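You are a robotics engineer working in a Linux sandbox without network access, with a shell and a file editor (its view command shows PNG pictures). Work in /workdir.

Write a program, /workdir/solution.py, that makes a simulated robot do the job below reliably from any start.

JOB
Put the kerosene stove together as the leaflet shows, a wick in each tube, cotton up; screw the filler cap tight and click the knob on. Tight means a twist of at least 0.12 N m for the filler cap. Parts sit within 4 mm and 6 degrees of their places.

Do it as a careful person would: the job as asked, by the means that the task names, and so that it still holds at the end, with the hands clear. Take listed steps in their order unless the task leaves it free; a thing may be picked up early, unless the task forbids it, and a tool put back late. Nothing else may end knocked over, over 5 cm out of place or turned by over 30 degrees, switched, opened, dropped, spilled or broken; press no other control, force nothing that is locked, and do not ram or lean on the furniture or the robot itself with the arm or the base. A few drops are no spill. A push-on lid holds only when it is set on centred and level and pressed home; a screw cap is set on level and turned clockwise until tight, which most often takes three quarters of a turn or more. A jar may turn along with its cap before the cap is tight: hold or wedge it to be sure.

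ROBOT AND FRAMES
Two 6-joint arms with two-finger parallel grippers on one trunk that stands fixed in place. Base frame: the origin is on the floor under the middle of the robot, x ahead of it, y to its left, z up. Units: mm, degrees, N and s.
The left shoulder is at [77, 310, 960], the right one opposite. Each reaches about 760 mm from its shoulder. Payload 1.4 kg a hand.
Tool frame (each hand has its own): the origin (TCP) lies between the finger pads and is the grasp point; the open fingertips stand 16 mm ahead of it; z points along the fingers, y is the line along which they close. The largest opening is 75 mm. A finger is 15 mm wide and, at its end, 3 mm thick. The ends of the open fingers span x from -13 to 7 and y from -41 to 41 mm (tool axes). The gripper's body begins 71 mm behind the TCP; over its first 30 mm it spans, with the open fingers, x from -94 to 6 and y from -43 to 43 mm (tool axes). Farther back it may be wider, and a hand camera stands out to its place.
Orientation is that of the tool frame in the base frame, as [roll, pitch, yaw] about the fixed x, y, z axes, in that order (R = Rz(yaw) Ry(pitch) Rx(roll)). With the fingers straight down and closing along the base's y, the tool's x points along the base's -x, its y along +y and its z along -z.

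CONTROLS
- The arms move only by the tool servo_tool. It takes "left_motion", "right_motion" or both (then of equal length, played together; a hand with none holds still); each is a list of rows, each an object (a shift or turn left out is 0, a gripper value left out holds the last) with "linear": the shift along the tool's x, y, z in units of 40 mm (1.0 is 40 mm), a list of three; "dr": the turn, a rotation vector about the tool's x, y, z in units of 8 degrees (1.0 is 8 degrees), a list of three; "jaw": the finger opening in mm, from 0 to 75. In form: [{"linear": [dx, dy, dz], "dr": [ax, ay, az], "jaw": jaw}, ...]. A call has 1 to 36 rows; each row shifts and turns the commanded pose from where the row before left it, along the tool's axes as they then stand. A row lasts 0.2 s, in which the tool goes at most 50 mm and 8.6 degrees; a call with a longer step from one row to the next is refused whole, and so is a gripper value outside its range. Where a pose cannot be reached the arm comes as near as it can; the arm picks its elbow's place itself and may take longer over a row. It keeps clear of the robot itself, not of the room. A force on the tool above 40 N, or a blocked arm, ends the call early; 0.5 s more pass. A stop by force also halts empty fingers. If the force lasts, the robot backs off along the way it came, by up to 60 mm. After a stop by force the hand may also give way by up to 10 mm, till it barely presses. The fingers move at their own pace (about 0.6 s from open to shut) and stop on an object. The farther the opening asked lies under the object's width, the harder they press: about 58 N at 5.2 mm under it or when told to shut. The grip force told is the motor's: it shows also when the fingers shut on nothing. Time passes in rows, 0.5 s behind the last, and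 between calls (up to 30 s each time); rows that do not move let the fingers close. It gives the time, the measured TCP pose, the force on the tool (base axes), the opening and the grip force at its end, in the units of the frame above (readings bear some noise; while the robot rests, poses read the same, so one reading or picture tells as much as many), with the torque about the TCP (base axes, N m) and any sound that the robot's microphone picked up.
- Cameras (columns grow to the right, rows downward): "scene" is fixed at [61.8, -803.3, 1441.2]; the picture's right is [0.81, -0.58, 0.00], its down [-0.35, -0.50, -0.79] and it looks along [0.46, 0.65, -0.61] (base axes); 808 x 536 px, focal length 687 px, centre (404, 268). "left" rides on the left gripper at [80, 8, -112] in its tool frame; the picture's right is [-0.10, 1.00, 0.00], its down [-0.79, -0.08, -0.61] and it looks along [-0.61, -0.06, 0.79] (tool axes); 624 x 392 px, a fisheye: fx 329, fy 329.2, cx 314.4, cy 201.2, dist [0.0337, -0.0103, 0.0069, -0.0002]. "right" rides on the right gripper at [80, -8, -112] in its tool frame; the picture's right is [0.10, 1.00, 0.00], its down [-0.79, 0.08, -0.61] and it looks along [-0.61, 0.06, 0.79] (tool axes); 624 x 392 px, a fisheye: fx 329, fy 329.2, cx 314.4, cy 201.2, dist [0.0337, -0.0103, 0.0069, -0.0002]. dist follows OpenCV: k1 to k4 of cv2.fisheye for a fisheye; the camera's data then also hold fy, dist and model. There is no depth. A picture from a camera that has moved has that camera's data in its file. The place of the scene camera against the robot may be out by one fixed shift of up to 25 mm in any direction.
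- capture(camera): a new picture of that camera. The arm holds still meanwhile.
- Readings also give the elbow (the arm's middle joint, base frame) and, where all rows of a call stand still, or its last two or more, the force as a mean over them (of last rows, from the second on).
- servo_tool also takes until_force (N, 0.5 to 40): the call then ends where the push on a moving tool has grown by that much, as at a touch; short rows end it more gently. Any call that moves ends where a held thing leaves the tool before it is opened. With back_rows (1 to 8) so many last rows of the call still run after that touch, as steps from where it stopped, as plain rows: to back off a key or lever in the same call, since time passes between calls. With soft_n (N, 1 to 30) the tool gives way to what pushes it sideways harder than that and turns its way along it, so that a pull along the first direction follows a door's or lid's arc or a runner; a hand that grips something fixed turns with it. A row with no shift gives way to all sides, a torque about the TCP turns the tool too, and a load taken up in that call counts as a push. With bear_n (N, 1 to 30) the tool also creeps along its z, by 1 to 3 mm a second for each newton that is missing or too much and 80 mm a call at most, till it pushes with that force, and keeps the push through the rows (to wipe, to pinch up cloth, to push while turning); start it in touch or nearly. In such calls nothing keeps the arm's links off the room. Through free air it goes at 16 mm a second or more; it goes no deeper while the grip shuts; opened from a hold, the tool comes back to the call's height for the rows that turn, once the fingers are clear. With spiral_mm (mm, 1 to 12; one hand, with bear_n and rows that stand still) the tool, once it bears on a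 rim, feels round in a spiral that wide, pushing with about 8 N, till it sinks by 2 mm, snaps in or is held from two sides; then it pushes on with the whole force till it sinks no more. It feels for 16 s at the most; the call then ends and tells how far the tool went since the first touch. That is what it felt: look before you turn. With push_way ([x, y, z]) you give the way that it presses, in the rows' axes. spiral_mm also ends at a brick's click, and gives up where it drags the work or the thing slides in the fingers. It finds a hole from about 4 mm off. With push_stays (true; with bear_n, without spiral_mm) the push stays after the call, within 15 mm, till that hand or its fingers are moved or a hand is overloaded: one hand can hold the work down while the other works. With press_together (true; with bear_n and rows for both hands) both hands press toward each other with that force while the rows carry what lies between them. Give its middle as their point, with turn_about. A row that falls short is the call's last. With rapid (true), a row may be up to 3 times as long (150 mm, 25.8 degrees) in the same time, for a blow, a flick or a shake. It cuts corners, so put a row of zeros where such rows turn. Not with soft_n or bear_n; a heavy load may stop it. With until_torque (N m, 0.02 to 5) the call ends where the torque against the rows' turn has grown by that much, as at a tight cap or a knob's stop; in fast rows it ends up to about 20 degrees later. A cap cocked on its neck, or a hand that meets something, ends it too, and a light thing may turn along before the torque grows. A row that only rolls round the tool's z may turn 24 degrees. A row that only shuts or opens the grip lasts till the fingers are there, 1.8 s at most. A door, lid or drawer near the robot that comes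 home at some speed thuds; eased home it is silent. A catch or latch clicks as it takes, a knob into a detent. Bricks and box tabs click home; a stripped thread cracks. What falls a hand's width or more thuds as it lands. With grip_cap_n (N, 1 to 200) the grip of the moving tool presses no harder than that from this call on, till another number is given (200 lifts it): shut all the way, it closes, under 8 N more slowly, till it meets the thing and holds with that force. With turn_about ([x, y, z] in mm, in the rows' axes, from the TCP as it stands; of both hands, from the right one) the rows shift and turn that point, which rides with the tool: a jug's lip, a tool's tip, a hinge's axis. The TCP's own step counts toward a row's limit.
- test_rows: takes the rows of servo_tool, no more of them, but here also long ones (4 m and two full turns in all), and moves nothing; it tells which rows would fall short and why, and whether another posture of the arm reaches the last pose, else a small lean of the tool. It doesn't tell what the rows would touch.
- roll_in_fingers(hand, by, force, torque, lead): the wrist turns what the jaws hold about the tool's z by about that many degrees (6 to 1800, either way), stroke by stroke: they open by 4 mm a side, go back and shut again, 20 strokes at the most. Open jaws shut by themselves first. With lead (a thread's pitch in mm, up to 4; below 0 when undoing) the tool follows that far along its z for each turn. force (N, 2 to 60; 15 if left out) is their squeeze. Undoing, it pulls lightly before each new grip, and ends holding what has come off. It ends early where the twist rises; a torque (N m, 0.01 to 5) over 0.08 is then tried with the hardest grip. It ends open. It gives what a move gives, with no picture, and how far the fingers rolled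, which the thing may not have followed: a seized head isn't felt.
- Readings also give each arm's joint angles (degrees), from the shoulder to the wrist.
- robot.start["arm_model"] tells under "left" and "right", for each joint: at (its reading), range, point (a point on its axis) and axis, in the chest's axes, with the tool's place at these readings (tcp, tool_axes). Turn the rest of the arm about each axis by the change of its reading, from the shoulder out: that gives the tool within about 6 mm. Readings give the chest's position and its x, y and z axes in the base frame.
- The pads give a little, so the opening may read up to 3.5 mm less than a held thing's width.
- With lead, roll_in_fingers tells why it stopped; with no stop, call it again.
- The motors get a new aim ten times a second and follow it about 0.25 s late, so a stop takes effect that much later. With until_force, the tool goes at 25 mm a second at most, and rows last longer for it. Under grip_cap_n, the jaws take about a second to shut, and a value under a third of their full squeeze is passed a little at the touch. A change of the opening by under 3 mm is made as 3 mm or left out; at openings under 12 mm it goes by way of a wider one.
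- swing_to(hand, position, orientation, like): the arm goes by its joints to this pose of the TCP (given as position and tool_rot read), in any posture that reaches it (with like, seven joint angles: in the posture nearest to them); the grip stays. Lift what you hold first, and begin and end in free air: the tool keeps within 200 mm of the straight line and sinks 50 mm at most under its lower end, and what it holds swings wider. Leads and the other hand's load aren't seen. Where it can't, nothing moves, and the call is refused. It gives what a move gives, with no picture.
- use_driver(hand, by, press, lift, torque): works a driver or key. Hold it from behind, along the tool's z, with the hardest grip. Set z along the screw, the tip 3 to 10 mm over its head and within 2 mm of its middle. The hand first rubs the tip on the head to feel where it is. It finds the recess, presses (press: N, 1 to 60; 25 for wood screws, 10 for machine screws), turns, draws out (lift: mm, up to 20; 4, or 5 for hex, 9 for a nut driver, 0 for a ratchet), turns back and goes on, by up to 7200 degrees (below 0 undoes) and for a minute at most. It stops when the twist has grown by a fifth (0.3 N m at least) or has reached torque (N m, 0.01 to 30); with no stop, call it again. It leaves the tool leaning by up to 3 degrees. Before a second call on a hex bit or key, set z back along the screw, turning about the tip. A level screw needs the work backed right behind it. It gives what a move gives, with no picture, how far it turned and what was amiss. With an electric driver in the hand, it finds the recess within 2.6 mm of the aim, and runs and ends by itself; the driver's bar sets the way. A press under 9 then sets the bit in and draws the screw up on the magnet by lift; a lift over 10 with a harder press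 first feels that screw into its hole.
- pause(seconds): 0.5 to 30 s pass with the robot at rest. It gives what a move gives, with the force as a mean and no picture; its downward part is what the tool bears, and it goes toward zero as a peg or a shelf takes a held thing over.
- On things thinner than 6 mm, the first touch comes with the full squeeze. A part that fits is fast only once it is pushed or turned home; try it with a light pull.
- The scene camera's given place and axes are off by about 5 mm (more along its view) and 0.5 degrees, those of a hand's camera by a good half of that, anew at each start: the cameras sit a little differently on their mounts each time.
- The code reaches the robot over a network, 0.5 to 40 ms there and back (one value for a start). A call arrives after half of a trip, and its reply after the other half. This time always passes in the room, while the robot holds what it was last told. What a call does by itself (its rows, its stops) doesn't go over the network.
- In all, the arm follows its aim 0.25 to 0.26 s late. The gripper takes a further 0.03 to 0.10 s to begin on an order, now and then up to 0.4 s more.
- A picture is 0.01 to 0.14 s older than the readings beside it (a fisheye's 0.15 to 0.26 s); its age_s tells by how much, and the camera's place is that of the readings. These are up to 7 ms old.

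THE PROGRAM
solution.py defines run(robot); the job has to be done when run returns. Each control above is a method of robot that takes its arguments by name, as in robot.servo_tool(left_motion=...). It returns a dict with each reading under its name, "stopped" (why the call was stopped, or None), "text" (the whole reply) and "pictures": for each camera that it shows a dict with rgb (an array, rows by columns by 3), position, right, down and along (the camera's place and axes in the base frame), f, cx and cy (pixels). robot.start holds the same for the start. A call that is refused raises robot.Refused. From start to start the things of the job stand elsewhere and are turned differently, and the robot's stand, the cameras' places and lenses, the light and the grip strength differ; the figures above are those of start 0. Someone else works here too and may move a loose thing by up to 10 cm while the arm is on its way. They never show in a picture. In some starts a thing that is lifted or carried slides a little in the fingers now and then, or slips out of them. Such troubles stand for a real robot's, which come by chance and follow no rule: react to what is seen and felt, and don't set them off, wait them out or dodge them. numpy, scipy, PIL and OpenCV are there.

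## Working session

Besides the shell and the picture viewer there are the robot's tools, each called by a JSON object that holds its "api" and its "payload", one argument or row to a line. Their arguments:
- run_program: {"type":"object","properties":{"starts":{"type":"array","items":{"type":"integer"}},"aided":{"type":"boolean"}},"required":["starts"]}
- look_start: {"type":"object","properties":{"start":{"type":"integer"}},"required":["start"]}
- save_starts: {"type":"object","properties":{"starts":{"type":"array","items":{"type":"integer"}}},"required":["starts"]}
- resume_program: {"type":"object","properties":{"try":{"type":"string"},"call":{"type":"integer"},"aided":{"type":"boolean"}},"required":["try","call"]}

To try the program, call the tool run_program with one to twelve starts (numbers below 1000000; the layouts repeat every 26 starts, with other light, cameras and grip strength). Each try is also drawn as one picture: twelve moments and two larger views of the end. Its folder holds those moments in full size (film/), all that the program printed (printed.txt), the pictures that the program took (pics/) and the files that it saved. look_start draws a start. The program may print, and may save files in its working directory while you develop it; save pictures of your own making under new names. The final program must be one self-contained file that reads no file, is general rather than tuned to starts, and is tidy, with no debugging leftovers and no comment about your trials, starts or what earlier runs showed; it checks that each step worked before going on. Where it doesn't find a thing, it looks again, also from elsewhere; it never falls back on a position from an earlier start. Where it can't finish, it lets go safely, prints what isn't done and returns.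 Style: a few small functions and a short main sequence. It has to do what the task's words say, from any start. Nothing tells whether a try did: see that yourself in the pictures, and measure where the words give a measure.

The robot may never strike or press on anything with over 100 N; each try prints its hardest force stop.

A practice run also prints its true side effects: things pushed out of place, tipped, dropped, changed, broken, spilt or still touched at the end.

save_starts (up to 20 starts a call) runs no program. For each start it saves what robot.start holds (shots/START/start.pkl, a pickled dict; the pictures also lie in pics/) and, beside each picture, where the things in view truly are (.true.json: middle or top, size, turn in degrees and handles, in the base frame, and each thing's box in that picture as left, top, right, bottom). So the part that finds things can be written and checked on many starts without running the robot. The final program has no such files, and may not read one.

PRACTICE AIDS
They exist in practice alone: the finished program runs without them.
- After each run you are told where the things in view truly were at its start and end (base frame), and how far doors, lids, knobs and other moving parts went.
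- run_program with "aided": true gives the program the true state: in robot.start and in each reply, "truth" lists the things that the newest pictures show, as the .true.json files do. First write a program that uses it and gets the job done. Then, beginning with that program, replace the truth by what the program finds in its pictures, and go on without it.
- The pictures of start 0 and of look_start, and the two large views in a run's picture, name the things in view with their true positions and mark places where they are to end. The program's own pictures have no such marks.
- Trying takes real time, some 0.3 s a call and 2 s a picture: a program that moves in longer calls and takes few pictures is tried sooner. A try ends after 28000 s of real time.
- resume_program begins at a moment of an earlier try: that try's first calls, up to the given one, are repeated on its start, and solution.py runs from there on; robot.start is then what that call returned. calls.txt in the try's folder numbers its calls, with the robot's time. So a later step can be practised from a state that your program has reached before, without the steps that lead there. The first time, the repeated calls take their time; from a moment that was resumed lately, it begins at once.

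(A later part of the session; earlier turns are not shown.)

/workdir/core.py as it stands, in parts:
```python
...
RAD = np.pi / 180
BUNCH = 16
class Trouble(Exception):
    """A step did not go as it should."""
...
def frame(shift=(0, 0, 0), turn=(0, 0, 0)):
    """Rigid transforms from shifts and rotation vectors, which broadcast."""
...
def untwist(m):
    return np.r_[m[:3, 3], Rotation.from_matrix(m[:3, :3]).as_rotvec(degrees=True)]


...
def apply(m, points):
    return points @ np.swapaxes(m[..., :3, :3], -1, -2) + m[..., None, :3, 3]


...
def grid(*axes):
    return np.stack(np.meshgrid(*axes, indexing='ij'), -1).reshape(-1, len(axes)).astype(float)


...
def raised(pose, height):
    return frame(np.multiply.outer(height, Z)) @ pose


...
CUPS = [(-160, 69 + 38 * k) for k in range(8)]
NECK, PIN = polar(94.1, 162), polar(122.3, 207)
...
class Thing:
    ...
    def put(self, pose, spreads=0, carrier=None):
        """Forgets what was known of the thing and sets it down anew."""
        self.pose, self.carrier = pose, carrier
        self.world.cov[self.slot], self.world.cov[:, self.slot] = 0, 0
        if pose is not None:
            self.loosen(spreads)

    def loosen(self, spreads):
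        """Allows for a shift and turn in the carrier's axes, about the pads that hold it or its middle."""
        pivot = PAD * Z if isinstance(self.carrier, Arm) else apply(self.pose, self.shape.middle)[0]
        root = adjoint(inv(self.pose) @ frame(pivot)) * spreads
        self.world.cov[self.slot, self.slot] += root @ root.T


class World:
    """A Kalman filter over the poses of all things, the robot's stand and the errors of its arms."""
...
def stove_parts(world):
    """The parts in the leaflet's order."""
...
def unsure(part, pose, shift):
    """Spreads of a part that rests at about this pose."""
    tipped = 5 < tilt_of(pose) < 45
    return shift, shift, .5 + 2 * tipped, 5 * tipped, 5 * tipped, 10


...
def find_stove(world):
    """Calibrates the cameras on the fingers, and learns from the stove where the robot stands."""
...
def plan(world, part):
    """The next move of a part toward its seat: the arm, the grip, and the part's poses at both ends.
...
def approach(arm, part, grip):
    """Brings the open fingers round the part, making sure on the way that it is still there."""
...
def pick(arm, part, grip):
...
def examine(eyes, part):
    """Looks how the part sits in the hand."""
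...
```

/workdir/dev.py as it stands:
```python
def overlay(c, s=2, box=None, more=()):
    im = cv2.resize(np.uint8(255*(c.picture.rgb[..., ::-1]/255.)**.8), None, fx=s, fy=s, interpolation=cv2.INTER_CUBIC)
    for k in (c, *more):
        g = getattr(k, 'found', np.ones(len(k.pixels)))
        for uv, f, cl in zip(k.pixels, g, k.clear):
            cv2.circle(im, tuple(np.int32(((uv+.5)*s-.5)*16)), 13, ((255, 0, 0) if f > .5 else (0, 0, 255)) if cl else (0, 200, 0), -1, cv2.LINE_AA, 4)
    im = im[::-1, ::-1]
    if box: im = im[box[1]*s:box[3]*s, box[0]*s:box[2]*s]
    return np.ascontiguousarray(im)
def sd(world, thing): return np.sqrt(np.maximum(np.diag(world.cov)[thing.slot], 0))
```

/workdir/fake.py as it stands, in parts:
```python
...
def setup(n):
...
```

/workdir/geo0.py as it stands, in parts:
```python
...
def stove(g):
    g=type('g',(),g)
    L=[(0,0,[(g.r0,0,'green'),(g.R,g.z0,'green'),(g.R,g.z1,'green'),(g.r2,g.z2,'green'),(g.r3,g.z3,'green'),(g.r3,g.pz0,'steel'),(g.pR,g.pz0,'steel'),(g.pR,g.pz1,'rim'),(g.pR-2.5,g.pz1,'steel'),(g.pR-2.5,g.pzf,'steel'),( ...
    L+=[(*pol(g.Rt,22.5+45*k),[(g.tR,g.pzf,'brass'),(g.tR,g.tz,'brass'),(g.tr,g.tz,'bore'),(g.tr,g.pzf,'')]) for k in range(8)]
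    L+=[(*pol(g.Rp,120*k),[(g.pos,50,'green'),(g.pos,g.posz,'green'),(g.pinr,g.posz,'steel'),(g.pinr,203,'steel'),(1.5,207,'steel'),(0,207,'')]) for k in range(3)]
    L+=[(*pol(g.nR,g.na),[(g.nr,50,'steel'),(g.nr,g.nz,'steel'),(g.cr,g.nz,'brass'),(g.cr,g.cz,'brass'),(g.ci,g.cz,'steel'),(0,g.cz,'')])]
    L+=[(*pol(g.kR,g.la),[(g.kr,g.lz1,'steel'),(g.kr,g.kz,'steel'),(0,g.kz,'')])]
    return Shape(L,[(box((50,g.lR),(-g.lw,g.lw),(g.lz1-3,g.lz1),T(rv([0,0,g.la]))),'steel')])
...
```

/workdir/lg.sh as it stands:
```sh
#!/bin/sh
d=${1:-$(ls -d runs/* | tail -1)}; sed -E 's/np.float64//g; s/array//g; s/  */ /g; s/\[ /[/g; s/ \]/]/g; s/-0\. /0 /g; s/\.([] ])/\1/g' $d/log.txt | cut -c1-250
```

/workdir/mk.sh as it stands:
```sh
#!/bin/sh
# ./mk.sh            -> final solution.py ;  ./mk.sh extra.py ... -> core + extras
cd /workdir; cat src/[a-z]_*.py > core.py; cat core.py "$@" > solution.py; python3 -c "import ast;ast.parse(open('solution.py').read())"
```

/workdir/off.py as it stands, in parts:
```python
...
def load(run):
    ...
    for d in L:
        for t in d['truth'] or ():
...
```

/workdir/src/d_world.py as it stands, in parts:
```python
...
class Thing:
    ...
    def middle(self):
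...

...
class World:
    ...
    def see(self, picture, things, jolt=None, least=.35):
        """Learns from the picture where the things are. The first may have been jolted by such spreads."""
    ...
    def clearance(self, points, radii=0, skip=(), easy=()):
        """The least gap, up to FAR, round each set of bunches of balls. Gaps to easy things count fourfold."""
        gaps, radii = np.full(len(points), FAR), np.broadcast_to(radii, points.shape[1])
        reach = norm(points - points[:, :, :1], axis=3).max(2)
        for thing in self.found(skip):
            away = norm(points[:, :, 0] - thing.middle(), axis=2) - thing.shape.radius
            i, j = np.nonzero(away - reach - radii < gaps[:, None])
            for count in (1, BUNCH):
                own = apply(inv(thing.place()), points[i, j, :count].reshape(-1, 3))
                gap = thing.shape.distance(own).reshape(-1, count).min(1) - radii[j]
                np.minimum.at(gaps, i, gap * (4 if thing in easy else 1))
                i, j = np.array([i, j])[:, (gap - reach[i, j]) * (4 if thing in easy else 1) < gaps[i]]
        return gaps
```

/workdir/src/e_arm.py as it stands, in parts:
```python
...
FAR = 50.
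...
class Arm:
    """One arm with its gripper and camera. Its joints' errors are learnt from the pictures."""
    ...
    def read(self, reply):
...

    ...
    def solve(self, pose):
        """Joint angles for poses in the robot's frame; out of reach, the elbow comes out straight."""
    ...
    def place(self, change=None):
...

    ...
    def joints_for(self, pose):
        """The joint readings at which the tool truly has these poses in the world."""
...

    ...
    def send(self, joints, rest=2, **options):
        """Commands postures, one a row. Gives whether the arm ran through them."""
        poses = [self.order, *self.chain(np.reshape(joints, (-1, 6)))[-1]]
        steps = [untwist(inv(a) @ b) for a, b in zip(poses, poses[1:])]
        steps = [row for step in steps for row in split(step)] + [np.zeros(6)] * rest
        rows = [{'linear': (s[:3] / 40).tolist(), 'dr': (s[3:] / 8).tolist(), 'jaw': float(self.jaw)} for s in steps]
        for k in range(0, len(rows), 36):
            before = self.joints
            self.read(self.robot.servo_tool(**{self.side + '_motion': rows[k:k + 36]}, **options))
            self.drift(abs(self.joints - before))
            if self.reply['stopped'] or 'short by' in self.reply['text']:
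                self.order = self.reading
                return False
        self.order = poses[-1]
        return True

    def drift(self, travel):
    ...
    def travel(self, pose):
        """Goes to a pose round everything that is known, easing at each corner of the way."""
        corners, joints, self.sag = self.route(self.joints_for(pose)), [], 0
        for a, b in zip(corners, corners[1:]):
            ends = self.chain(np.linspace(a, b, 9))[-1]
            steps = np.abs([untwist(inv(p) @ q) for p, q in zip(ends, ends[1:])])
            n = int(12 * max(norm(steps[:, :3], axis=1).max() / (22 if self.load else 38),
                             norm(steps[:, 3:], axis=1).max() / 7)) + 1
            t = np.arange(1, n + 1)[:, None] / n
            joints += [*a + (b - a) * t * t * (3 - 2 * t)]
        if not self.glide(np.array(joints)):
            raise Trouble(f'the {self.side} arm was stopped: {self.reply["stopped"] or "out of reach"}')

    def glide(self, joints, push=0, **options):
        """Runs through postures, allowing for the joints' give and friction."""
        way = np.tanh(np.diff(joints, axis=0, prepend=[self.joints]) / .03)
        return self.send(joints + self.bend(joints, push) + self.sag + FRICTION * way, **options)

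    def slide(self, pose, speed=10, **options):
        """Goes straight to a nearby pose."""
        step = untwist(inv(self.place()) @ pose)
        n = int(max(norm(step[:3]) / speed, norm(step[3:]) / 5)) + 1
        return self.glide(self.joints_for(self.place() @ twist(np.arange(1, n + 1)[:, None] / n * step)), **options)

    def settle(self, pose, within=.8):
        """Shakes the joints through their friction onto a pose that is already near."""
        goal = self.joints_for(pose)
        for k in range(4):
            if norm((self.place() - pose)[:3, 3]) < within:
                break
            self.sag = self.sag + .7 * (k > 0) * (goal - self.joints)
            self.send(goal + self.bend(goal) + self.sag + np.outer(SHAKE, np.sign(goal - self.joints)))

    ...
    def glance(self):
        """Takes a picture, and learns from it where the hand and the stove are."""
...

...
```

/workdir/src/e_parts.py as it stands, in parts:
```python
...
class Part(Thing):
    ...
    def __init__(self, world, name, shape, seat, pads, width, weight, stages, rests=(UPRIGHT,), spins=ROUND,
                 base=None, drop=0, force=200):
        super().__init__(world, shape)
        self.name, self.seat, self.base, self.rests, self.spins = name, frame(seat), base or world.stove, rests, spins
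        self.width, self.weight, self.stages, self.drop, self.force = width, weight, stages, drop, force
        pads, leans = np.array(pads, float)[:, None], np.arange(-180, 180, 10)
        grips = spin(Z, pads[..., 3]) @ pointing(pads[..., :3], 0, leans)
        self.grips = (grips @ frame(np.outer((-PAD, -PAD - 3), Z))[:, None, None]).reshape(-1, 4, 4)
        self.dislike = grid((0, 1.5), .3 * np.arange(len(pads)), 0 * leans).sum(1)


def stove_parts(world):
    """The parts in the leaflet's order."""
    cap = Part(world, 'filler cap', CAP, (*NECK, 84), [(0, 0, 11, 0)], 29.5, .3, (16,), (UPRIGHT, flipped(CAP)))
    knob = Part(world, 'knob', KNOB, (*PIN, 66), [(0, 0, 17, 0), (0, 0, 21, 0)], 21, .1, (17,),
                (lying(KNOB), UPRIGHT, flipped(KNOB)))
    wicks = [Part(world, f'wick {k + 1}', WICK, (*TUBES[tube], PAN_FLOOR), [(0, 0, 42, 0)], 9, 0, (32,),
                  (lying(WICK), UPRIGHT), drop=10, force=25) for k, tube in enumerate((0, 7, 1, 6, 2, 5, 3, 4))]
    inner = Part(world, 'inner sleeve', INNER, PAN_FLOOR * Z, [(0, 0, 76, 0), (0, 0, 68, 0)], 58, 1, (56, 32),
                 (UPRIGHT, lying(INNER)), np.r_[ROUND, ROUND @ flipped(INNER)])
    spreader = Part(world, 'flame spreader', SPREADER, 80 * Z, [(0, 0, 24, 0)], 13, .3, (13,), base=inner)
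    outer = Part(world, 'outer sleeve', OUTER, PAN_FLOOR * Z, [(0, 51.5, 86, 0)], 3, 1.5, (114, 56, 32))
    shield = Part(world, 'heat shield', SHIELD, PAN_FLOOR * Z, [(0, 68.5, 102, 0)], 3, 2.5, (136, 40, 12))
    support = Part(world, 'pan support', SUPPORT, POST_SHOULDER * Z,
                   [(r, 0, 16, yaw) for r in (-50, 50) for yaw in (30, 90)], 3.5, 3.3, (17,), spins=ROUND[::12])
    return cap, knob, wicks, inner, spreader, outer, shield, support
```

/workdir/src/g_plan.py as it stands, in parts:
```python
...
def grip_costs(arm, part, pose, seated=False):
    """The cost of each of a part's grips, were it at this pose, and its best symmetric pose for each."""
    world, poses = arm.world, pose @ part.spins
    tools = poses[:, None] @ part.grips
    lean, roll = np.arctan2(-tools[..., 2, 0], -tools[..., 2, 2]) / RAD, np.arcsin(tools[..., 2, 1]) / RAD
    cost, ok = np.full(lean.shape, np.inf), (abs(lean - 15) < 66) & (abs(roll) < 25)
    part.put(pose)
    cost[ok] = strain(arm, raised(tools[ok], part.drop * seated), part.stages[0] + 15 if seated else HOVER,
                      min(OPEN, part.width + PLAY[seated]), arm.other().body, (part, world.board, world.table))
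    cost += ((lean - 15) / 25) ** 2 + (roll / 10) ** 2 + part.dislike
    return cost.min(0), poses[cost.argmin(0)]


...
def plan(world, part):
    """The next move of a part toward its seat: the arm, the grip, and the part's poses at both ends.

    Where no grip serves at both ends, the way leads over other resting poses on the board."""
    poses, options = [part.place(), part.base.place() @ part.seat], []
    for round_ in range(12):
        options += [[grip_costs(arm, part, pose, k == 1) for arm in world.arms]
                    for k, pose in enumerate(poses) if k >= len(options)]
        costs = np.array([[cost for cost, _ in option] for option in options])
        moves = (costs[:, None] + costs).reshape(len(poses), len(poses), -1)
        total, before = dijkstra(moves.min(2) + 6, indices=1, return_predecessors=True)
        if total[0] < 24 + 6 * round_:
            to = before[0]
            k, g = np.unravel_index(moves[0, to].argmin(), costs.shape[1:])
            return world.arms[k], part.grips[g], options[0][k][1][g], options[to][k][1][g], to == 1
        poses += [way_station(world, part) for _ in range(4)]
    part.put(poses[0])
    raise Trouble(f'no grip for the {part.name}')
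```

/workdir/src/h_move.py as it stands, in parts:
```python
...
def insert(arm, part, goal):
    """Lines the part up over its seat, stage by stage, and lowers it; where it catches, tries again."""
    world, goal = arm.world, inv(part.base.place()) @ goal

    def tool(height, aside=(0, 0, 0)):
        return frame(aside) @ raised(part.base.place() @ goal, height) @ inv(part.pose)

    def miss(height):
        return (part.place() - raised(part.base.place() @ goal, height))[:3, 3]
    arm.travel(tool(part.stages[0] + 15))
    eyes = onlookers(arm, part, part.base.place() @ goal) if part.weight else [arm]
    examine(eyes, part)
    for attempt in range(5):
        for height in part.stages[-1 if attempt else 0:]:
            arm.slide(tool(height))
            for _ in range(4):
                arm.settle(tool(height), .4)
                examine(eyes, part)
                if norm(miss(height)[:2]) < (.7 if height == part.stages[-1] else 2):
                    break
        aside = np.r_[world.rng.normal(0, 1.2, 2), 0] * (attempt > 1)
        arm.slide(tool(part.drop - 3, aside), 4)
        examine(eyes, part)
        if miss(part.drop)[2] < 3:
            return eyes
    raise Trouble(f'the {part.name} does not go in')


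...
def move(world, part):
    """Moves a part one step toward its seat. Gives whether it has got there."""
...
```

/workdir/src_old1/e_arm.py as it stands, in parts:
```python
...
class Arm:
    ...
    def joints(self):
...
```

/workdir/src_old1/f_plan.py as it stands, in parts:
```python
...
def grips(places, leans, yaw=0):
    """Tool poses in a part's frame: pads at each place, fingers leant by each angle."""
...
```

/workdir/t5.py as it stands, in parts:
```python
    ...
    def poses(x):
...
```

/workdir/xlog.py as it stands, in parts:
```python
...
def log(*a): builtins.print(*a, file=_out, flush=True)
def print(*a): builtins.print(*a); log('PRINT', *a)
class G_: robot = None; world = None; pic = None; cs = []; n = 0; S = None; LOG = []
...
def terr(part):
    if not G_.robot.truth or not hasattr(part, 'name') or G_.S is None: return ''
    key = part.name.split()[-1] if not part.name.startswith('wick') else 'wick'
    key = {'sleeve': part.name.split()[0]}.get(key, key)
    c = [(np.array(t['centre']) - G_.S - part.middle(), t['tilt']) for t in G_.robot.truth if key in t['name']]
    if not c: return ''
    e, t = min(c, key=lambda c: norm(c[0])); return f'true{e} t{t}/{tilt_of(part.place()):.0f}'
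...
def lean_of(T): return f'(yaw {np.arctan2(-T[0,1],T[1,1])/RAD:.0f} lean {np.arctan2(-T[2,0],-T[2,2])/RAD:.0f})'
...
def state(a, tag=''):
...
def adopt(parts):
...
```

View /workdir/v/a.png

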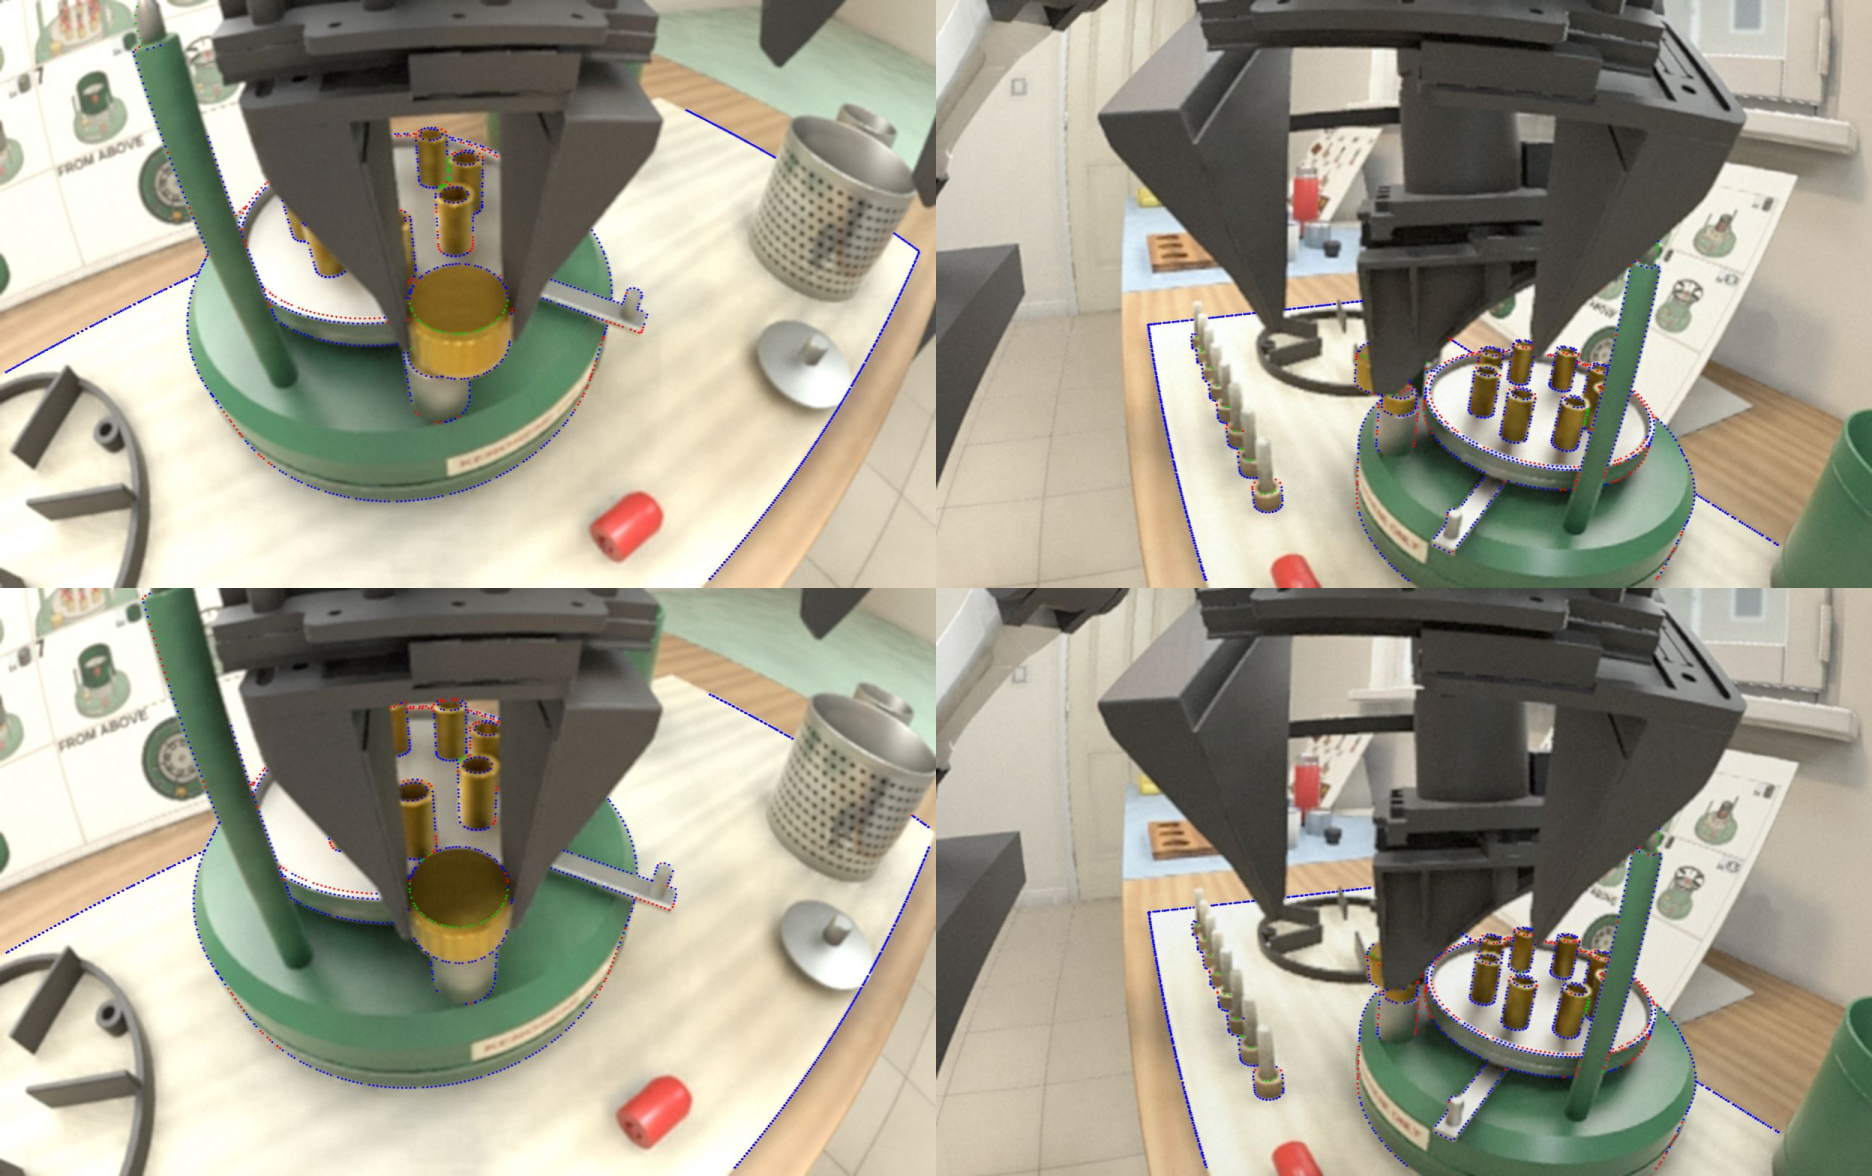

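```bash
cd /workdir && cat > x7.py <<'EOF'
_send = Arm.send
def send_(a, joints, *r, **k):
    ok = _send(a, joints, *r, **k)
    if len(joints): log(f'   send c{a.robot.n} n{len(joints)} lead', (a.solve(a.order) - a.joints) * 10, 'sag', np.multiply(a.sag, 10), 'off', (inv(a.reading) @ a.order)[:3, 3], 'at', a.place()[:3, 3], 'F', a.reply[a.side + '_force'])
    return ok
Arm.send = send_
@guarded
def run(robot):
    world = World(); world.stand.put(frame((-450, 0, -752)))
    arms = [Arm(robot, world, s) for s in ('left', 'right')]
    cap, knob, wicks, *rest = stove_parts(world)
    find_stove(world)
    for wick, cup in zip(wicks, CUPS): wick.put(frame((*cup, 0)), (.3, .3, 0, .5, .5, 0))
    adopt([cap, knob, *rest])
    arm, grip, pose, goal, final = plan(world, cap)
    cap.put(pose, unsure(cap, pose, 2)); log(pose @ grip)
    approach(arm, cap, grip)
EOF
./mk.sh dev.py xlog.py x7.py; sed -n 1,60p src_old1/e_arm.py >/dev/null; grep -n "def settle" -A14 src_old1/e_arm.py
```

```text
189:    def settle(self, pose, within=.8):
190-        """Shakes the joints through their friction onto a pose that is already near."""
191-        goal = self.joints_for(pose)
192-        for k in range(4):
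193-            if norm((self.pose - pose)[:3, 3]) < within:
194-                break
195-            self.sag = self.sag + .7 * (k > 0) * (goal - self.joints)
196-            self.send(self.chain(goal + self.sag + np.outer(SHAKE, np.sign(goal - self.joints)))[-1])
197-
198-    def grip(self, jaw, force=200):
199-        self.jaw = jaw
200-        self.send([], rest=6, grip_cap_n=force)
201-
202-    def look(self):
203-        return Picture(self.robot.capture(camera=self.side)['pictures'][self.side], self)
```

{"api": "run_program", "payload": {
  "starts": [2],
  "aided": true
}}

```text
start 2: the program ran to its end; ended at 30 s after 17 calls; force stops 0; side effects: stove board is still touched; picture: runs/018_start2/film.png
truly, at the start (base frame, mm): stove wick middle [375.0, 305.0, 778.0], turned -90.0 degrees; stove wick middle [375.0, 267.0, 778.0], turned -90.0 degrees; stove wick middle [375.0, 229.0, 778.0], turned -90.0 degrees; stove wick middle [375.0, 191.0, 778.0], turned -90.0 degrees; stove wick middle [375.0, 153.0, 778.0], turned -90.0 degrees; stove wick middle [375.0, 115.0, 778.0], turned -90.0 degrees; stove wick middle [375.0, 77.0, 778.0], turned -90.0 degrees; stove wick middle [375.0, 39.0, 778.0], turned -90.0 degrees; inner burner sleeve middle [422.0, -442.0, 796.0], turned 32.0 degrees; outer burner sleeve middle [405.0, -315.0, 800.0], turned -90.0 degrees; heat shield middle [648.0, -264.0, 808.0], turned -26.0 degrees; flame spreader middle [355.0, -199.0, 766.0], turned 56.0 degrees; pan support middle [530.0, 242.0, 765.0], turned -167.0 degrees; filler cap middle [327.0, 177.0, 761.0], turned 69.0 degrees; lever knob middle [363.0, -43.0, 763.0], turned 88.0 degrees; cream work board middle [490.0, -30.0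, 753.0], turned -90.0 degrees
truly, at the end (base frame, mm): stove wick middle [375.0, 305.0, 778.0], turned -90.0 degrees; stove wick middle [375.0, 267.0, 778.0], turned -90.0 degrees; stove wick middle [375.0, 229.0, 778.0], turned -90.0 degrees; stove wick middle [375.0, 191.0, 778.0], turned -90.0 degrees; stove wick middle [375.0, 153.0, 778.0], turned -90.0 degrees; stove wick middle [375.0, 77.0, 778.0], turned -90.0 degrees; stove wick middle [375.0, 39.0, 778.0], turned -90.0 degrees; inner burner sleeve middle [422.0, -442.0, 796.0], turned 32.0 degrees; outer burner sleeve middle [405.0, -315.0, 800.0], turned -90.0 degrees; heat shield middle [648.0, -264.0, 808.0], turned -27.0 degrees; flame spreader middle [355.0, -199.0, 766.0], turned 56.0 degrees; pan support middle [530.0, 242.0, 765.0], turned -167.0 degrees; filler cap middle [327.0, 177.0, 761.0], turned 69.0 degrees; lever knob middle [365.0, -43.0, 763.0], turned 5.0 degrees; cream work board middle [490.0, -30.0, 753.0], turned -90.0 degrees; stove tank middle [533.0, -30.0, 855.0], turned -90.0 degrees
```

```bash
cd /workdir && ./lg.sh
```

```text
S [535 -30 752] 8
> find_stove c0
 send c1 n10 lead [-0.2 -3.1 -2.8 2.2 -0.9 -2] sag 0 off [0.2 -0.5 -2.4] at [-184.4 -222.6 324.7] F [0.5, -0.6, -1.9]
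 p1 c2 r finger 0.49 d [0 0 0 0 0 0] at [-169.8 -165.1 360.6] 
 send c3 n6 lead [1.6 -2.5 2.1 -1.4 0.7 3.5] sag 0 off [0.4 1.1 -0.1] at [-182.9 225.2 324.7] F [0.9, -0.8, 1.0]
 p2 c4 l finger 0.58 d [0 0 0 0 0 0] at [-134.9 260.4 360.4] 
< find_stove 10.5s [535.6 -14.1 754.7]
> plan c7 filler cap
< plan 0.9s left pick(yaw -1 lean 10) place(yaw -30 lean 10) pad [0 0 11] final True [-88.9 28.4 84]
[[-1 0 0.2 -209.2]
 [0 1 0 207]
 [-0.2 0 -1 17.9]
 [0 0 0 1]]
 send c8 n12 lead [-2.3 -1.1 3.7 -3.1 1.1 0.5] sag 0 off [0.2 -0.5 1.2] at [-291.1 -389.5 326.7] F [0.6, 0.5, 1.5]
 send c9 n13 lead [-2.6 2.6 -2.8 3.9 1.9 -2.8] sag 0 off [0.6 -0.8 0.1] at [-210.4 207.8 55.7] F [0.1, 1.2, 0.1]
 p6 c10 l filler cap 0.54 0.56 d [0.5 0 0.1 0 0 -0] at [-207.5 207 9.1] true[-0.5 0 -0.1] t0/0
 send c11 n3 lead [-3 6.4 -3.1 -2.7 -3.3 0.1] sag 0 off [-0.3 -2.9 2.2] at [-207.8 207.2 31.6] F [-0.7, 0.7, 0.3]
 send c12 n11 lead [0.6 1.7 0.2 -0.6 0.1 -1.4] sag [0 0 0 0 0 0] off [0.4 0.3 0.8] at [-208.5 206.7 30.9] F [0.6, 0.2, 0.3]
 p7 c13 l filler cap 0.50 0.51 d [0.2 0 0 0 0 -0] at [-207.3 207 9] true[-0.7 0 -0] t0/0
 send c14 n2 lead [2.3 5.8 1.3 -5.6 0.7 -1] sag [0 0 0 0 0 0] off [0.5 1.2 3.3] at [-209.6 207.9 18.9] F [-1.2, -0.7, 3.3]
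 send c15 n11 lead [0 0.8 2.1 -7 -0.1 0.2] sag [0 0 0 0 0 0] off [-1 -0.4 1.2] at [-209.6 207.5 18.9] F [-1.2, 0.0, 0.5]
 send c16 n11 lead [-1 1 4 -9.7 0.2 0.2] sag [0 0.5 1.5 -4.9 -0.1 0.2] off [-0.4 -0.8 1.9] at [-208.3 207.5 18.9] F [-0.5, -0.4, 1.7]
 p8 c17 l filler cap 0.47 0.50 d [0 0 0.1 0 0 -0] at [-207.2 207 9.1] true[-0.8 0 -0.1] t0/0
END 37s cpu 7s calls 17 pics 8
```

```bash
cd /workdir && python3 - <<'EOF'
s=open('src/d_world.py').read()
s=s.replace('''        """The least gap, up to FAR, round each set of bunches of balls. Gaps to easy things count fourfold."""''','''        """The least gap, up to FAR, round each set of bunches of balls. Easy things may be passed closely."""''')
s=s.replace('''            for count in (1, BUNCH):
''','''            scale, margin = (4, 2) if thing in easy else (1, 0)
            for count in (1, BUNCH):
''')
s=s.replace(".min(1) - radii[j]\n",".min(1) - radii[j] - margin\n").replace("gap * (4 if thing in easy else 1))","gap * scale)").replace("* (4 if thing in easy else 1) < gaps[i]]","* scale < gaps[i]]")
open('src/d_world.py','w').write(s)
s=open('src/e_parts.py').read()
s=s.replace("grid((0, 1.5),","grid((0, .5),").replace("[(0, 0, 11, 0)], 29.5","[(0, 0, 12, 0)], 29")
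open('src/e_parts.py','w').write(s)
s=open('src/e_arm.py').read()
s=s.replace('''        """Commands postures, one a row. Gives whether the arm ran through them."""''','''        """Commands postures, one a row."""''')
s=s.replace('''                self.order = self.reading
                return False
        self.order = poses[-1]
        return True
''','''                self.order, self.sag = self.reading, 0
                raise Trouble(f'the {self.side} arm was stopped: {self.reply["stopped"] or "out of reach"}')
        self.order = poses[-1]
''')
s=s.replace('''        if not self.glide(np.array(joints)):
            raise Trouble(f'the {self.side} arm was stopped: {self.reply["stopped"] or "out of reach"}')
''','''        self.glide(np.array(joints))
''').replace("return self.send(","self.send(").replace("return self.glide(","self.glide(")
s=s.replace("self.sag = self.sag + .7 * (k > 0) * (goal - self.joints)","self.sag = np.clip(self.sag + .7 * (k > 0) * (goal - self.joints), -.6, .6)")
open('src/e_arm.py','w').write(s)
EOF
cat > xsend.py <<'EOF'
_send = Arm.send
def send_(a, joints, *r, **k):
    try: _send(a, joints, *r, **k)
    finally:
        if len(joints) and (a.load or SENDALL): log(f'   send c{a.robot.n} n{len(joints)} lead', (a.solve(a.order) - a.joints) * 10, 'sag', np.multiply(a.sag, 10), 'at', a.load.middle() if a.load else a.place()[:3, 3], 'F', a.reply[a.side + '_force'], 'q', a.joints.round())
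Arm.send = send_; SENDALL = False
def quick(robot):
    world = World(); world.stand.put(frame((-450, 0, -752)))
    arms = [Arm(robot, world, s) for s in ('left', 'right')]
    cap, knob, wicks, *rest = stove_parts(world)
    adopt([cap, knob, *rest])
    for p in (cap, knob, *rest): p.keep = p.pose; p.put(None)
    find_stove(world)
    for wick, cup in zip(wicks, CUPS): wick.put(frame((*cup, 0)), (.3, .3, 0, .5, .5, 0))
    for p in (cap, knob, *rest): p.put(p.keep, (.3, .3, 0, 0, 0, 0))
    adopt([cap, knob, *rest])
    return world, cap, knob, wicks, rest
EOF
cat > x7.py <<'EOF'
@guarded
def run(robot):
    world, cap, knob, wicks, rest = quick(robot)
    cap.stages = (18,)
    arm, grip, pose, goal, final = plan(world, cap)
    cap.put(pose, unsure(cap, pose, 2))
    pick(arm, cap, grip)
    tool = lambda h: raised(goal, h) @ inv(cap.pose)
    arm.travel(tool(35)); examine([arm], cap)
    arm.slide(tool(20)); arm.settle(tool(20), .4); examine([arm], cap); arm.settle(tool(20), .4)
    for h in (16, 13, 10, 7, 4, 1, -2, -5, -8):
        arm.slide(tool(h), 3); examine([arm], cap)
    arm.grip(45); arm.load = None; cap.put(cap.place(), (1, 1, 2, 2, 2, 0)); arm.slide(raised(arm.place(), 30)); world.see(arm.glance(), [cap])
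EOF
./mk.sh dev.py xlog.py xsend.py x7.py
```

```text
(no output)
```

{"api": "run_program", "payload": {
  "starts": [2],
  "aided": true
}}

```text
start 2: the program ran to its end; ended at 88 s after 52 calls; force stops 0; side effects: none; picture: runs/019_start2/film.png
truly, at the start (base frame, mm): stove wick middle [375.0, 305.0, 778.0], turned -90.0 degrees; stove wick middle [375.0, 267.0, 778.0], turned -90.0 degrees; stove wick middle [375.0, 229.0, 778.0], turned -90.0 degrees; stove wick middle [375.0, 191.0, 778.0], turned -90.0 degrees; stove wick middle [375.0, 153.0, 778.0], turned -90.0 degrees; stove wick middle [375.0, 115.0, 778.0], turned -90.0 degrees; stove wick middle [375.0, 77.0, 778.0], turned -90.0 degrees; stove wick middle [375.0, 39.0, 778.0], turned -90.0 degrees; inner burner sleeve middle [422.0, -442.0, 796.0], turned 32.0 degrees; outer burner sleeve middle [405.0, -315.0, 800.0], turned -90.0 degrees; heat shield middle [648.0, -264.0, 808.0], turned -26.0 degrees; flame spreader middle [355.0, -199.0, 766.0], turned 56.0 degrees; pan support middle [530.0, 242.0, 765.0], turned -167.0 degrees; filler cap middle [327.0, 177.0, 761.0], turned 69.0 degrees; lever knob middle [363.0, -43.0, 763.0], turned 88.0 degrees; cream work board middle [490.0, -30.0, 753.0], turned -90.0 degrees
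truly, at the end (base frame, mm): stove wick middle [375.0, 305.0, 778.0], turned -90.0 degrees; stove wick middle [375.0, 267.0, 778.0], turned -90.0 degrees; stove wick middle [375.0, 229.0, 778.0], turned -90.0 degrees; stove wick middle [375.0, 191.0, 778.0], turned -90.0 degrees; stove wick middle [375.0, 153.0, 778.0], turned -90.0 degrees; stove wick middle [375.0, 115.0, 778.0], turned -90.0 degrees; stove wick middle [375.0, 77.0, 778.0], turned -90.0 degrees; stove wick middle [375.0, 39.0, 778.0], turned -90.0 degrees; inner burner sleeve middle [422.0, -442.0, 796.0], turned 32.0 degrees; outer burner sleeve middle [405.0, -315.0, 800.0], turned -90.0 degrees; heat shield middle [648.0, -264.0, 808.0], turned -27.0 degrees; flame spreader middle [355.0, -199.0, 766.0], turned 56.0 degrees; pan support middle [530.0, 242.0, 765.0], turned -167.0 degrees; filler cap middle [446.0, -1.0, 851.0], turned 50.0 degrees; lever knob middle [370.0, -43.0, 763.0], turned 1.0 degrees; stove tank middle [533.0, -30.0, 855.0], turned -90.0 degrees
```

```bash
cd /workdir && ./lg.sh
```

```text
S [535 -30 752] 8
> find_stove c0
 p1 c2 r finger 0.49 d [0 0 0 0 0 0] at [-169.8 -165.1 360.6] 
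 p2 c4 l finger 0.58 d [0 0 0 0 0 0] at [-134.9 260.4 360.4] 
< find_stove 9.8s [535.6 -14.1 754.8]
> plan c7 filler cap
< plan 0.8s left pick(yaw -21 lean 20) place(yaw -40 lean 20) pad [-1 0 14.8] final True [-88.9 28.3 84]
> pick c7 filler cap left
 p6 c10 l filler cap 0.72 0.73 d [0.9 0.1 0.1 0 0 -0] at [-207.1 206.8 9.1] true[-0.9 0.2 -0.1] t0/0
 p7 c13 l filler cap 0.70 0.71 d [0 0.1 0.1 0 0 0] at [-207.1 206.8 9.2] true[-0.9 0.2 -0.2] t0/0
 p8 c16 l filler cap 0.71 0.72 d [0 0 0.1 0 0 0] at [-207.1 206.9 9.3] true[-0.9 0.1 -0.3] t0/0
 send c18 n4 lead [-1 -2.9 -3 0.9 0.5 0.3] sag [0 0 0 0 0 0] at [-206.5 209.2 49.5] F [-0.7, 0.2, -0.2] q [-24 13 42 19 2 1]
 p9 c19 l filler cap 0.80 0.79 d [1.1 -0.1 -0.3 -0.1 -1.5 -0] at [-206.4 207.9 49] true[-0.6 0.1 0] t0/1
< pick 15.3s width 29.0 force 51.1
 send c20 n19 lead [-2.3 3.3 -4.7 0.4 -1 3.9] sag 0 at [-90.2 28.9 128.5] F [-2.4, 2.3, -0.5] q [-38 47 -31 60 0 5]
 p10 c21 l filler cap 0.75 0.71 d [-0.1 -0.1 0 -0.1 0.2 -0] at [-94.5 26.4 124.5] true[-0.5 0.6 -0.5] t2/1
 send c22 n2 lead [2.1 -1.8 5.9 -4.9 -1 3.5] sag 0 at [-88.1 28 114] F [0.4, -1.1, 0.7] q [-38 47 -29 56 0 6]
 send c23 n11 lead [-1.1 -3.3 4 -2.6 1.4 0.2] sag [0 0 0 0 0 0] at [-87.9 28.3 113.2] F [1.1, -0.7, 0.6] q [-38 47 -29 56 0 6]
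 send c24 n11 lead [0.2 -2.4 1.1 -2.2 -0.9 0.4] sag [-0.8 -1.6 3.2 -1.5 0.9 0.1] at [-89.7 28.6 112.4] F [-1.2, 1.1, -0.9] q [-38 47 -28 56 0 6]
 send c25 n11 lead [-0.2 -3.6 1.9 -3.3 0.8 0.5] sag [-0.1 -1.4 2.1 -1.7 -0.4 0.3] at [-89.5 28.5 112.2] F [0.9, -0.1, 0.2] q [-38 47 -28 56 0 6]
 send c26 n11 lead [0.8 -3.8 6.1 -5.3 -0.6 -1.2] sag [-0.2 -2.2 2.4 -2.5 0.4 0.4] at [-88.4 27.5 114.6] F [-2.1, 1.1, 0.2] q [-38 47 -29 56 0 6]
 p11 c27 l filler cap 0.76 0.78 d [0 0 0 -0.1 0.2 -0] at [-90 26.6 114.6] true[0 0.4 -0.6] t1/0
 send c28 n11 lead [0.8 0.1 -2.2 0.3 -0.6 0.1] sag [-0.2 -2.2 2.4 -2.5 0.4 0.4] at [-89 27.9 114] F [-0.6, 1.0, -0.6] q [-38 47 -28 55 0 6]
 send c29 n11 lead [0.9 -1.5 1.3 -1.9 -1 1.1] sag [0.5 0.1 -0.4 -0.2 -0.4 0.2] at [-88.5 28 113.7] F [-0.5, -0.5, -0.7] q [-38 47 -28 56 0 6]
 send c30 n11 lead [-1.1 -3.3 -1.3 -0.3 0.4 -2.4] sag [0.8 -0.3 1.2 -1.1 -0.8 0.8] at [-88.3 30 110.5] F [-0.2, -0.8, -1.0] q [-37 47 -28 56 0 7]
 send c31 n11 lead [-0.1 -2.4 2.3 -2.6 0.4 -0.4] sag [-0.6 -1.7 -0.1 -0.2 0 -1.4] at [-88.5 27.6 114.7] F [0.1, 0.2, -0.1] q [-38 47 -29 56 0 6]
 send c32 n2 lead [0.3 -0.4 2.2 -4.4 1.8 1.7] sag [-0.6 -1.7 -0.1 -0.2 0 -1.4] at [-89.2 28.5 108.7] F [-2.9, 1.7, -0.4] q [-38 47 -27 55 0 6]
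 p12 c33 l filler cap 0.73 0.73 d [-0.1 0 0 0 0.1 0] at [-89.4 28.7 108.6] true[-0.6 1.3 -0.6] t1/0
 send c34 n1 lead [-1 0.9 5.4 -8 1.5 0.1] sag [-0.6 -1.7 -0.1 -0.2 0 -1.4] at [-89.2 28.1 108.7] F [-0.6, 1.6, -0.5] q [-38 47 -27 55 0 6]
 p13 c35 l filler cap 0.77 0.76 d [0 0 0 0 0 -0] at [-88.9 28.2 108.6] true[-0.1 0.8 -0.6] t1/0
 send c36 n2 lead [0.4 2.5 -0.6 -4.1 0.7 -2.7] sag [-0.6 -1.7 -0.1 -0.2 0 -1.4] at [-89.9 28.9 103.7] F [1.0, -0.4, 0.0] q [-38 47 -26 54 0 6]
 p14 c37 l filler cap 0.75 0.77 d [-0.1 0 0.1 0 0 0] at [-90.2 28.8 103.7] true[0.2 1.2 -0.7] t1/0
 send c38 n2 lead [2.1 -0.4 4.5 -7.4 -3.1 2.7] sag [-0.6 -1.7 -0.1 -0.2 0 -1.4] at [-89.6 28.5 100.5] F [-2.3, 1.0, -1.6] q [-38 47 -26 53 0 6]
 p15 c39 l filler cap 0.71 0.72 d [0.2 0 0.1 0 -1.1 -0] at [-89.8 28 100.7] true[-0.2 1 -0.7] t1/1
 send c40 n2 lead [1.3 -0.8 4.9 -7.8 2.2 3.3] sag [-0.6 -1.7 -0.1 -0.2 0 -1.4] at [-89.4 28.5 99.8] F [-3.5, 1.7, -0.6] q [-38 49 -29 55 0 6]
 p16 c41 l filler cap 0.77 0.79 d [0.2 0 -0.1 -0.1 -0.7 -0] at [-89.7 27.8 99.7] true[0.7 1.2 -0.7] t0/0
 send c42 n2 lead [0.7 3.2 4.3 -13 3.7 3.6] sag [-0.6 -1.7 -0.1 -0.2 0 -1.4] at [-89 28.1 100] F [-2.1, 1.5, 2.1] q [-37 49 -30 56 0 6]
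 p17 c43 l filler cap 0.76 0.78 d [0.1 0 -0.1 -0.1 -0.4 -0] at [-89.6 27.5 99.7] true[0.6 1.5 -0.7] t0/1
 send c44 n3 lead [1.2 9.8 3.6 -9.5 4.1 2.9] sag [-0.6 -1.7 -0.1 -0.2 0 -1.4] at [-89.7 27.4 99.6] F [-2.7, 1.5, 2.9] q [-38 49 -29 56 0 6]
 p18 c45 l filler cap 0.77 0.77 d [0.1 0 -0.1 -0.1 -0.3 -0] at [-89.7 27.2 99.6] true[0.7 1.8 -0.6] t0/1
 send c46 n4 lead [0.8 9.9 6 -16.3 5.9 2.8] sag [-0.6 -1.7 -0.1 -0.2 0 -1.4] at [-89.5 27.3 99.6] F [-4.8, 2.7, 2.1] q [-37 50 -30 57 0 6]
 p19 c47 l filler cap 0.79 0.81 d [0.1 0 0 -0.1 -0.3 -0] at [-89.5 27 99.6] true[0.5 2 -0.6] t0/1
 send c48 n5 lead [0.7 13.5 10.7 -18.3 5.3 2.2] sag [-0.6 -1.7 -0.1 -0.2 0 -1.4] at [-89.7 27 99.7] F [0.1, -0.6, 5.4] q [-38 50 -30 57 0 6]
 p20 c49 l filler cap 0.79 0.80 d [0.1 0 0 0 -0.2 -0] at [-89.5 26.8 99.5] true[0.5 2.2 -0.5] t0/1
 p21 c52 l filler cap 0.64 d [1.3 -1.2 12.8 0.1 -1.5 -0] at [-88.6 25.8 98] true[-0.4 3.2 1] t0/2
END 99s cpu 17s calls 52 pics 21
```

```bash
cd /workdir && cat > t21.py <<'EOF'
from fake import *
robot, world, parts = setup(2)
L = pickle.load(open('runs/017_start2/log.pkl','rb'))
for d in L:
    if d['h']=='left' and 9<=d['n']<=14: print(d['n'], world.arms[0].joints_for(d['tool']))
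print(robot.start['arm_model']['left']['range'])
EOF
python3 t21.py; grep -n "" runs/017_start2/calls.txt | sed -n 32,37p; ls runs/017_start2/film | head -3
```

```text
9 [-23.9  17.6  35.3  28.4   4.1 -22.7]
10 [-38.7  57.2 -47.1  72.7   1.3  -8.6]
12 [-37.7  58.7 -47.5  72.    1.4  -7.9]
14 [-37.4  55.6 -33.5  71.8   0.2  -7.8]
[[-148.0, 173.0], [-88.0, 118.0], [0.0, 0.0], [2.0, 175.0], [-88.0, 88.0], [2.0, 178.0], [-118.0, 118.0]]
32:32 70.2 s servo_tool
33:33 73.3 s servo_tool
34:34 76.4 s servo_tool
35:35 79.7 s servo_tool
36:36 82.8 s servo_tool
37:37 82.8 s capture
00_0s.png
01_19s.png
02_36s.png
```

```bash
cd /workdir && python3 - <<'EOF'
s=open('src/g_plan.py').read()
s=s.replace('''    """The cost of each of a part's grips, were it at this pose, and its best symmetric pose for each."""
    world, poses = arm.world, pose @ part.spins
    tools = poses[:, None] @ part.grips
''','''    """The cost of each of a part's grips under each of its spins, were it at this pose."""
    world, tools = arm.world, pose @ part.spins[:, None] @ part.grips
''')
s=s.replace('''    cost += ((lean - 15) / 25) ** 2 + (roll / 10) ** 2 + part.dislike
    return cost.min(0), poses[cost.argmin(0)]
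''','''    return cost + ((lean - 15) / 25) ** 2 + (roll / 10) ** 2 + part.dislike
''')
s=s.replace('''        costs = np.array([[cost for cost, _ in option] for option in options])
''','''        costs = np.min(options, 2)
''')
s=s.replace('''            return world.arms[k], part.grips[g], options[0][k][1][g], options[to][k][1][g], to == 1
''','''            start, goal = (poses[end] @ part.spins[options[end][k][:, g].argmin()] for end in (0, to))
            return world.arms[k], part.grips[g], start, goal, to == 1
''')
s+='''def plan_strokes(world, part):
    """The arm, grip, starting pose and angle for the longest easy clockwise strokes round a part."""
    pose = part.place()
    costs = np.array([grip_costs(arm, part, pose) for arm in world.arms])
    arcs = np.maximum.accumulate([np.roll(costs, steps, 1) for steps in range(13)])[2:]
    arcs += 40 / np.arange(2, 13)[:, None, None, None]
    steps, k, first, g = np.unravel_index(arcs.argmin(), arcs.shape)
    part.put(pose @ part.spins[first], (1, 1, 2, 1, 1, 0))
    if np.isinf(arcs.min()):
        raise Trouble(f'no room to turn the {part.name}')
    return world.arms[k], part.grips[g], 10 * (steps + 2)


'''
open('src/g_plan.py','w').write(s)
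s=open('src/e_arm.py').read()
s=s.replace('''            if norm((self.place() - pose)[:3, 3]) < within:
                break
            self.sag = np.clip(self.sag + .7 * (k > 0) * (goal - self.joints), -.6, .6)''','''            if norm((self.place() - pose)[:3, 3] * (1, 1, .3)) < within:
                break
            self.sag = np.clip(self.sag + .5 * (k > 0) * (goal - self.joints), -.6, .6)''')
open('src/e_arm.py','w').write(s)
s=open('src/e_parts.py').read()
s=s.replace("(*NECK, 84), [(0, 0, 12, 0)], 29, .3, (16,)","(*NECK, 90), [(0, 0, 12, 0)], 29, .3, (12,)")
open('src/e_parts.py','w').write(s)
s=open('src/h_move.py').read()
s=s.replace("arm.settle(tool(height), .4)","arm.settle(tool(height), .6)").replace("(.7 if height","(.9 if height")
open('src/h_move.py','w').write(s)
s=open('xlog.py').read()
s=s.replace("    c = [(np.array(t['centre']) - G_.S - part.middle(), t['tilt'])","    m = part.middle(); m = apply(inv(part.world.stove.place()), m)[0] if norm(m[:2]) < 135 else m\n    c = [(np.array(t['centre']) - G_.S - m, t['tilt'])")
open('xlog.py','w').write(s)
EOF
cat > x8.py <<'EOF'
np.set_printoptions(precision=2)
@guarded
def run(robot):
    world, cap, knob, wicks, rest = quick(robot)
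    while move(world, cap) is None: pass
    arm, grip, angle = plan_strokes(world, cap); log(arm.side, lean_of(cap.place() @ grip), angle, grip[:3, 3])
    approach(arm, cap, grip)
    axis = inv(world.stove.place()) @ cap.place(); yaw = np.arctan2(axis[1, 0], axis[0, 0]) / RAD; total = 0
    for stroke in range(9):
        h = cap.place()[2, 3]
        tool = lambda a: world.stove.place() @ frame((*NECK, h), np.multiply.outer(yaw - a, Z)) @ grip
        arm.settle(tool(0), 1); arm.grip(0, 20); state(arm, 'grip')
        for a in np.arange(0, angle, angle / 4):
            arm.glide(arm.joints_for(tool(a + np.linspace(0, angle / 4, 5)[1:])), push=2)
            r = arm.reply; T = np.array(r[arm.side + '_wrist_torque']); F = np.array(r[arm.side + '_force']); total += angle / 4
            log(f'  {total:.0f} lead', (arm.solve(arm.order) - arm.joints), 'F', F, 'T', T, 'miss', untwist(arm.place() @ inv(tool(a + angle / 4)))[3:], 'z', round(arm.place()[2, 3], 1))
        world.see(arm.glance(), [cap], (1, 1, 3, 1, 1, 0)); log('  stove', untwist(world.stove.place()))
        arm.grip(41); arm.glide(arm.joints_for(tool(np.linspace(angle, 0, angle // 7 + 1))))
        cap.loosen((.3, .3, 2, .3, .3, 0)); world.see(arm.glance(), [cap])
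    arm.slide(raised(arm.place(), 40)); arm.glance()
EOF
sed -i 's/(a.load or SENDALL)/SENDALL/' xsend.py; ./mk.sh dev.py xlog.py xsend.py x8.py; OMP_NUM_THREADS=1 P="filler" python3 fake.py 2
```

```text
2: filler:l(-21,20)(-40,20) | 2s 14 calls
```

{"api": "run_program", "payload": {
  "starts": [2],
  "aided": true
}}

```text
start 2: the program ran to its end; ended at 257 s after 133 calls; force stops 0; side effects: none; picture: runs/020_start2/film.png
truly, at the start (base frame, mm): stove wick middle [375.0, 305.0, 778.0], turned -90.0 degrees; stove wick middle [375.0, 267.0, 778.0], turned -90.0 degrees; stove wick middle [375.0, 229.0, 778.0], turned -90.0 degrees; stove wick middle [375.0, 191.0, 778.0], turned -90.0 degrees; stove wick middle [375.0, 153.0, 778.0], turned -90.0 degrees; stove wick middle [375.0, 115.0, 778.0], turned -90.0 degrees; stove wick middle [375.0, 77.0, 778.0], turned -90.0 degrees; stove wick middle [375.0, 39.0, 778.0], turned -90.0 degrees; inner burner sleeve middle [422.0, -442.0, 796.0], turned 32.0 degrees; outer burner sleeve middle [405.0, -315.0, 800.0], turned -90.0 degrees; heat shield middle [648.0, -264.0, 808.0], turned -26.0 degrees; flame spreader middle [355.0, -199.0, 766.0], turned 56.0 degrees; pan support middle [530.0, 242.0, 765.0], turned -167.0 degrees; filler cap middle [327.0, 177.0, 761.0], turned 69.0 degrees; lever knob middle [363.0, -43.0, 763.0], turned 88.0 degrees; cream work board middle [490.0, -30.0, 753.0], turned -90.0 degrees
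truly, at the end (base frame, mm): stove wick middle [375.0, 305.0, 778.0], turned -90.0 degrees; stove wick middle [375.0, 267.0, 778.0], turned -90.0 degrees; stove wick middle [375.0, 229.0, 778.0], turned -90.0 degrees; stove wick middle [375.0, 191.0, 778.0], turned -90.0 degrees; stove wick middle [375.0, 153.0, 778.0], turned -90.0 degrees; stove wick middle [375.0, 115.0, 778.0], turned -90.0 degrees; stove wick middle [375.0, 77.0, 778.0], turned -90.0 degrees; stove wick middle [375.0, 39.0, 778.0], turned -90.0 degrees; inner burner sleeve middle [422.0, -442.0, 796.0], turned 32.0 degrees; outer burner sleeve middle [405.0, -315.0, 800.0], turned -90.0 degrees; heat shield middle [648.0, -264.0, 808.0], turned -27.0 degrees; flame spreader middle [355.0, -199.0, 766.0], turned 56.0 degrees; pan support middle [530.0, 242.0, 765.0], turned -167.0 degrees; filler cap middle [445.0, -1.0, 845.0], turned 53.0 degrees; lever knob middle [368.0, -42.0, 763.0], turned 7.0 degrees; stove tank middle [533.0, -30.0, 855.0], turned -90.0 degrees
```

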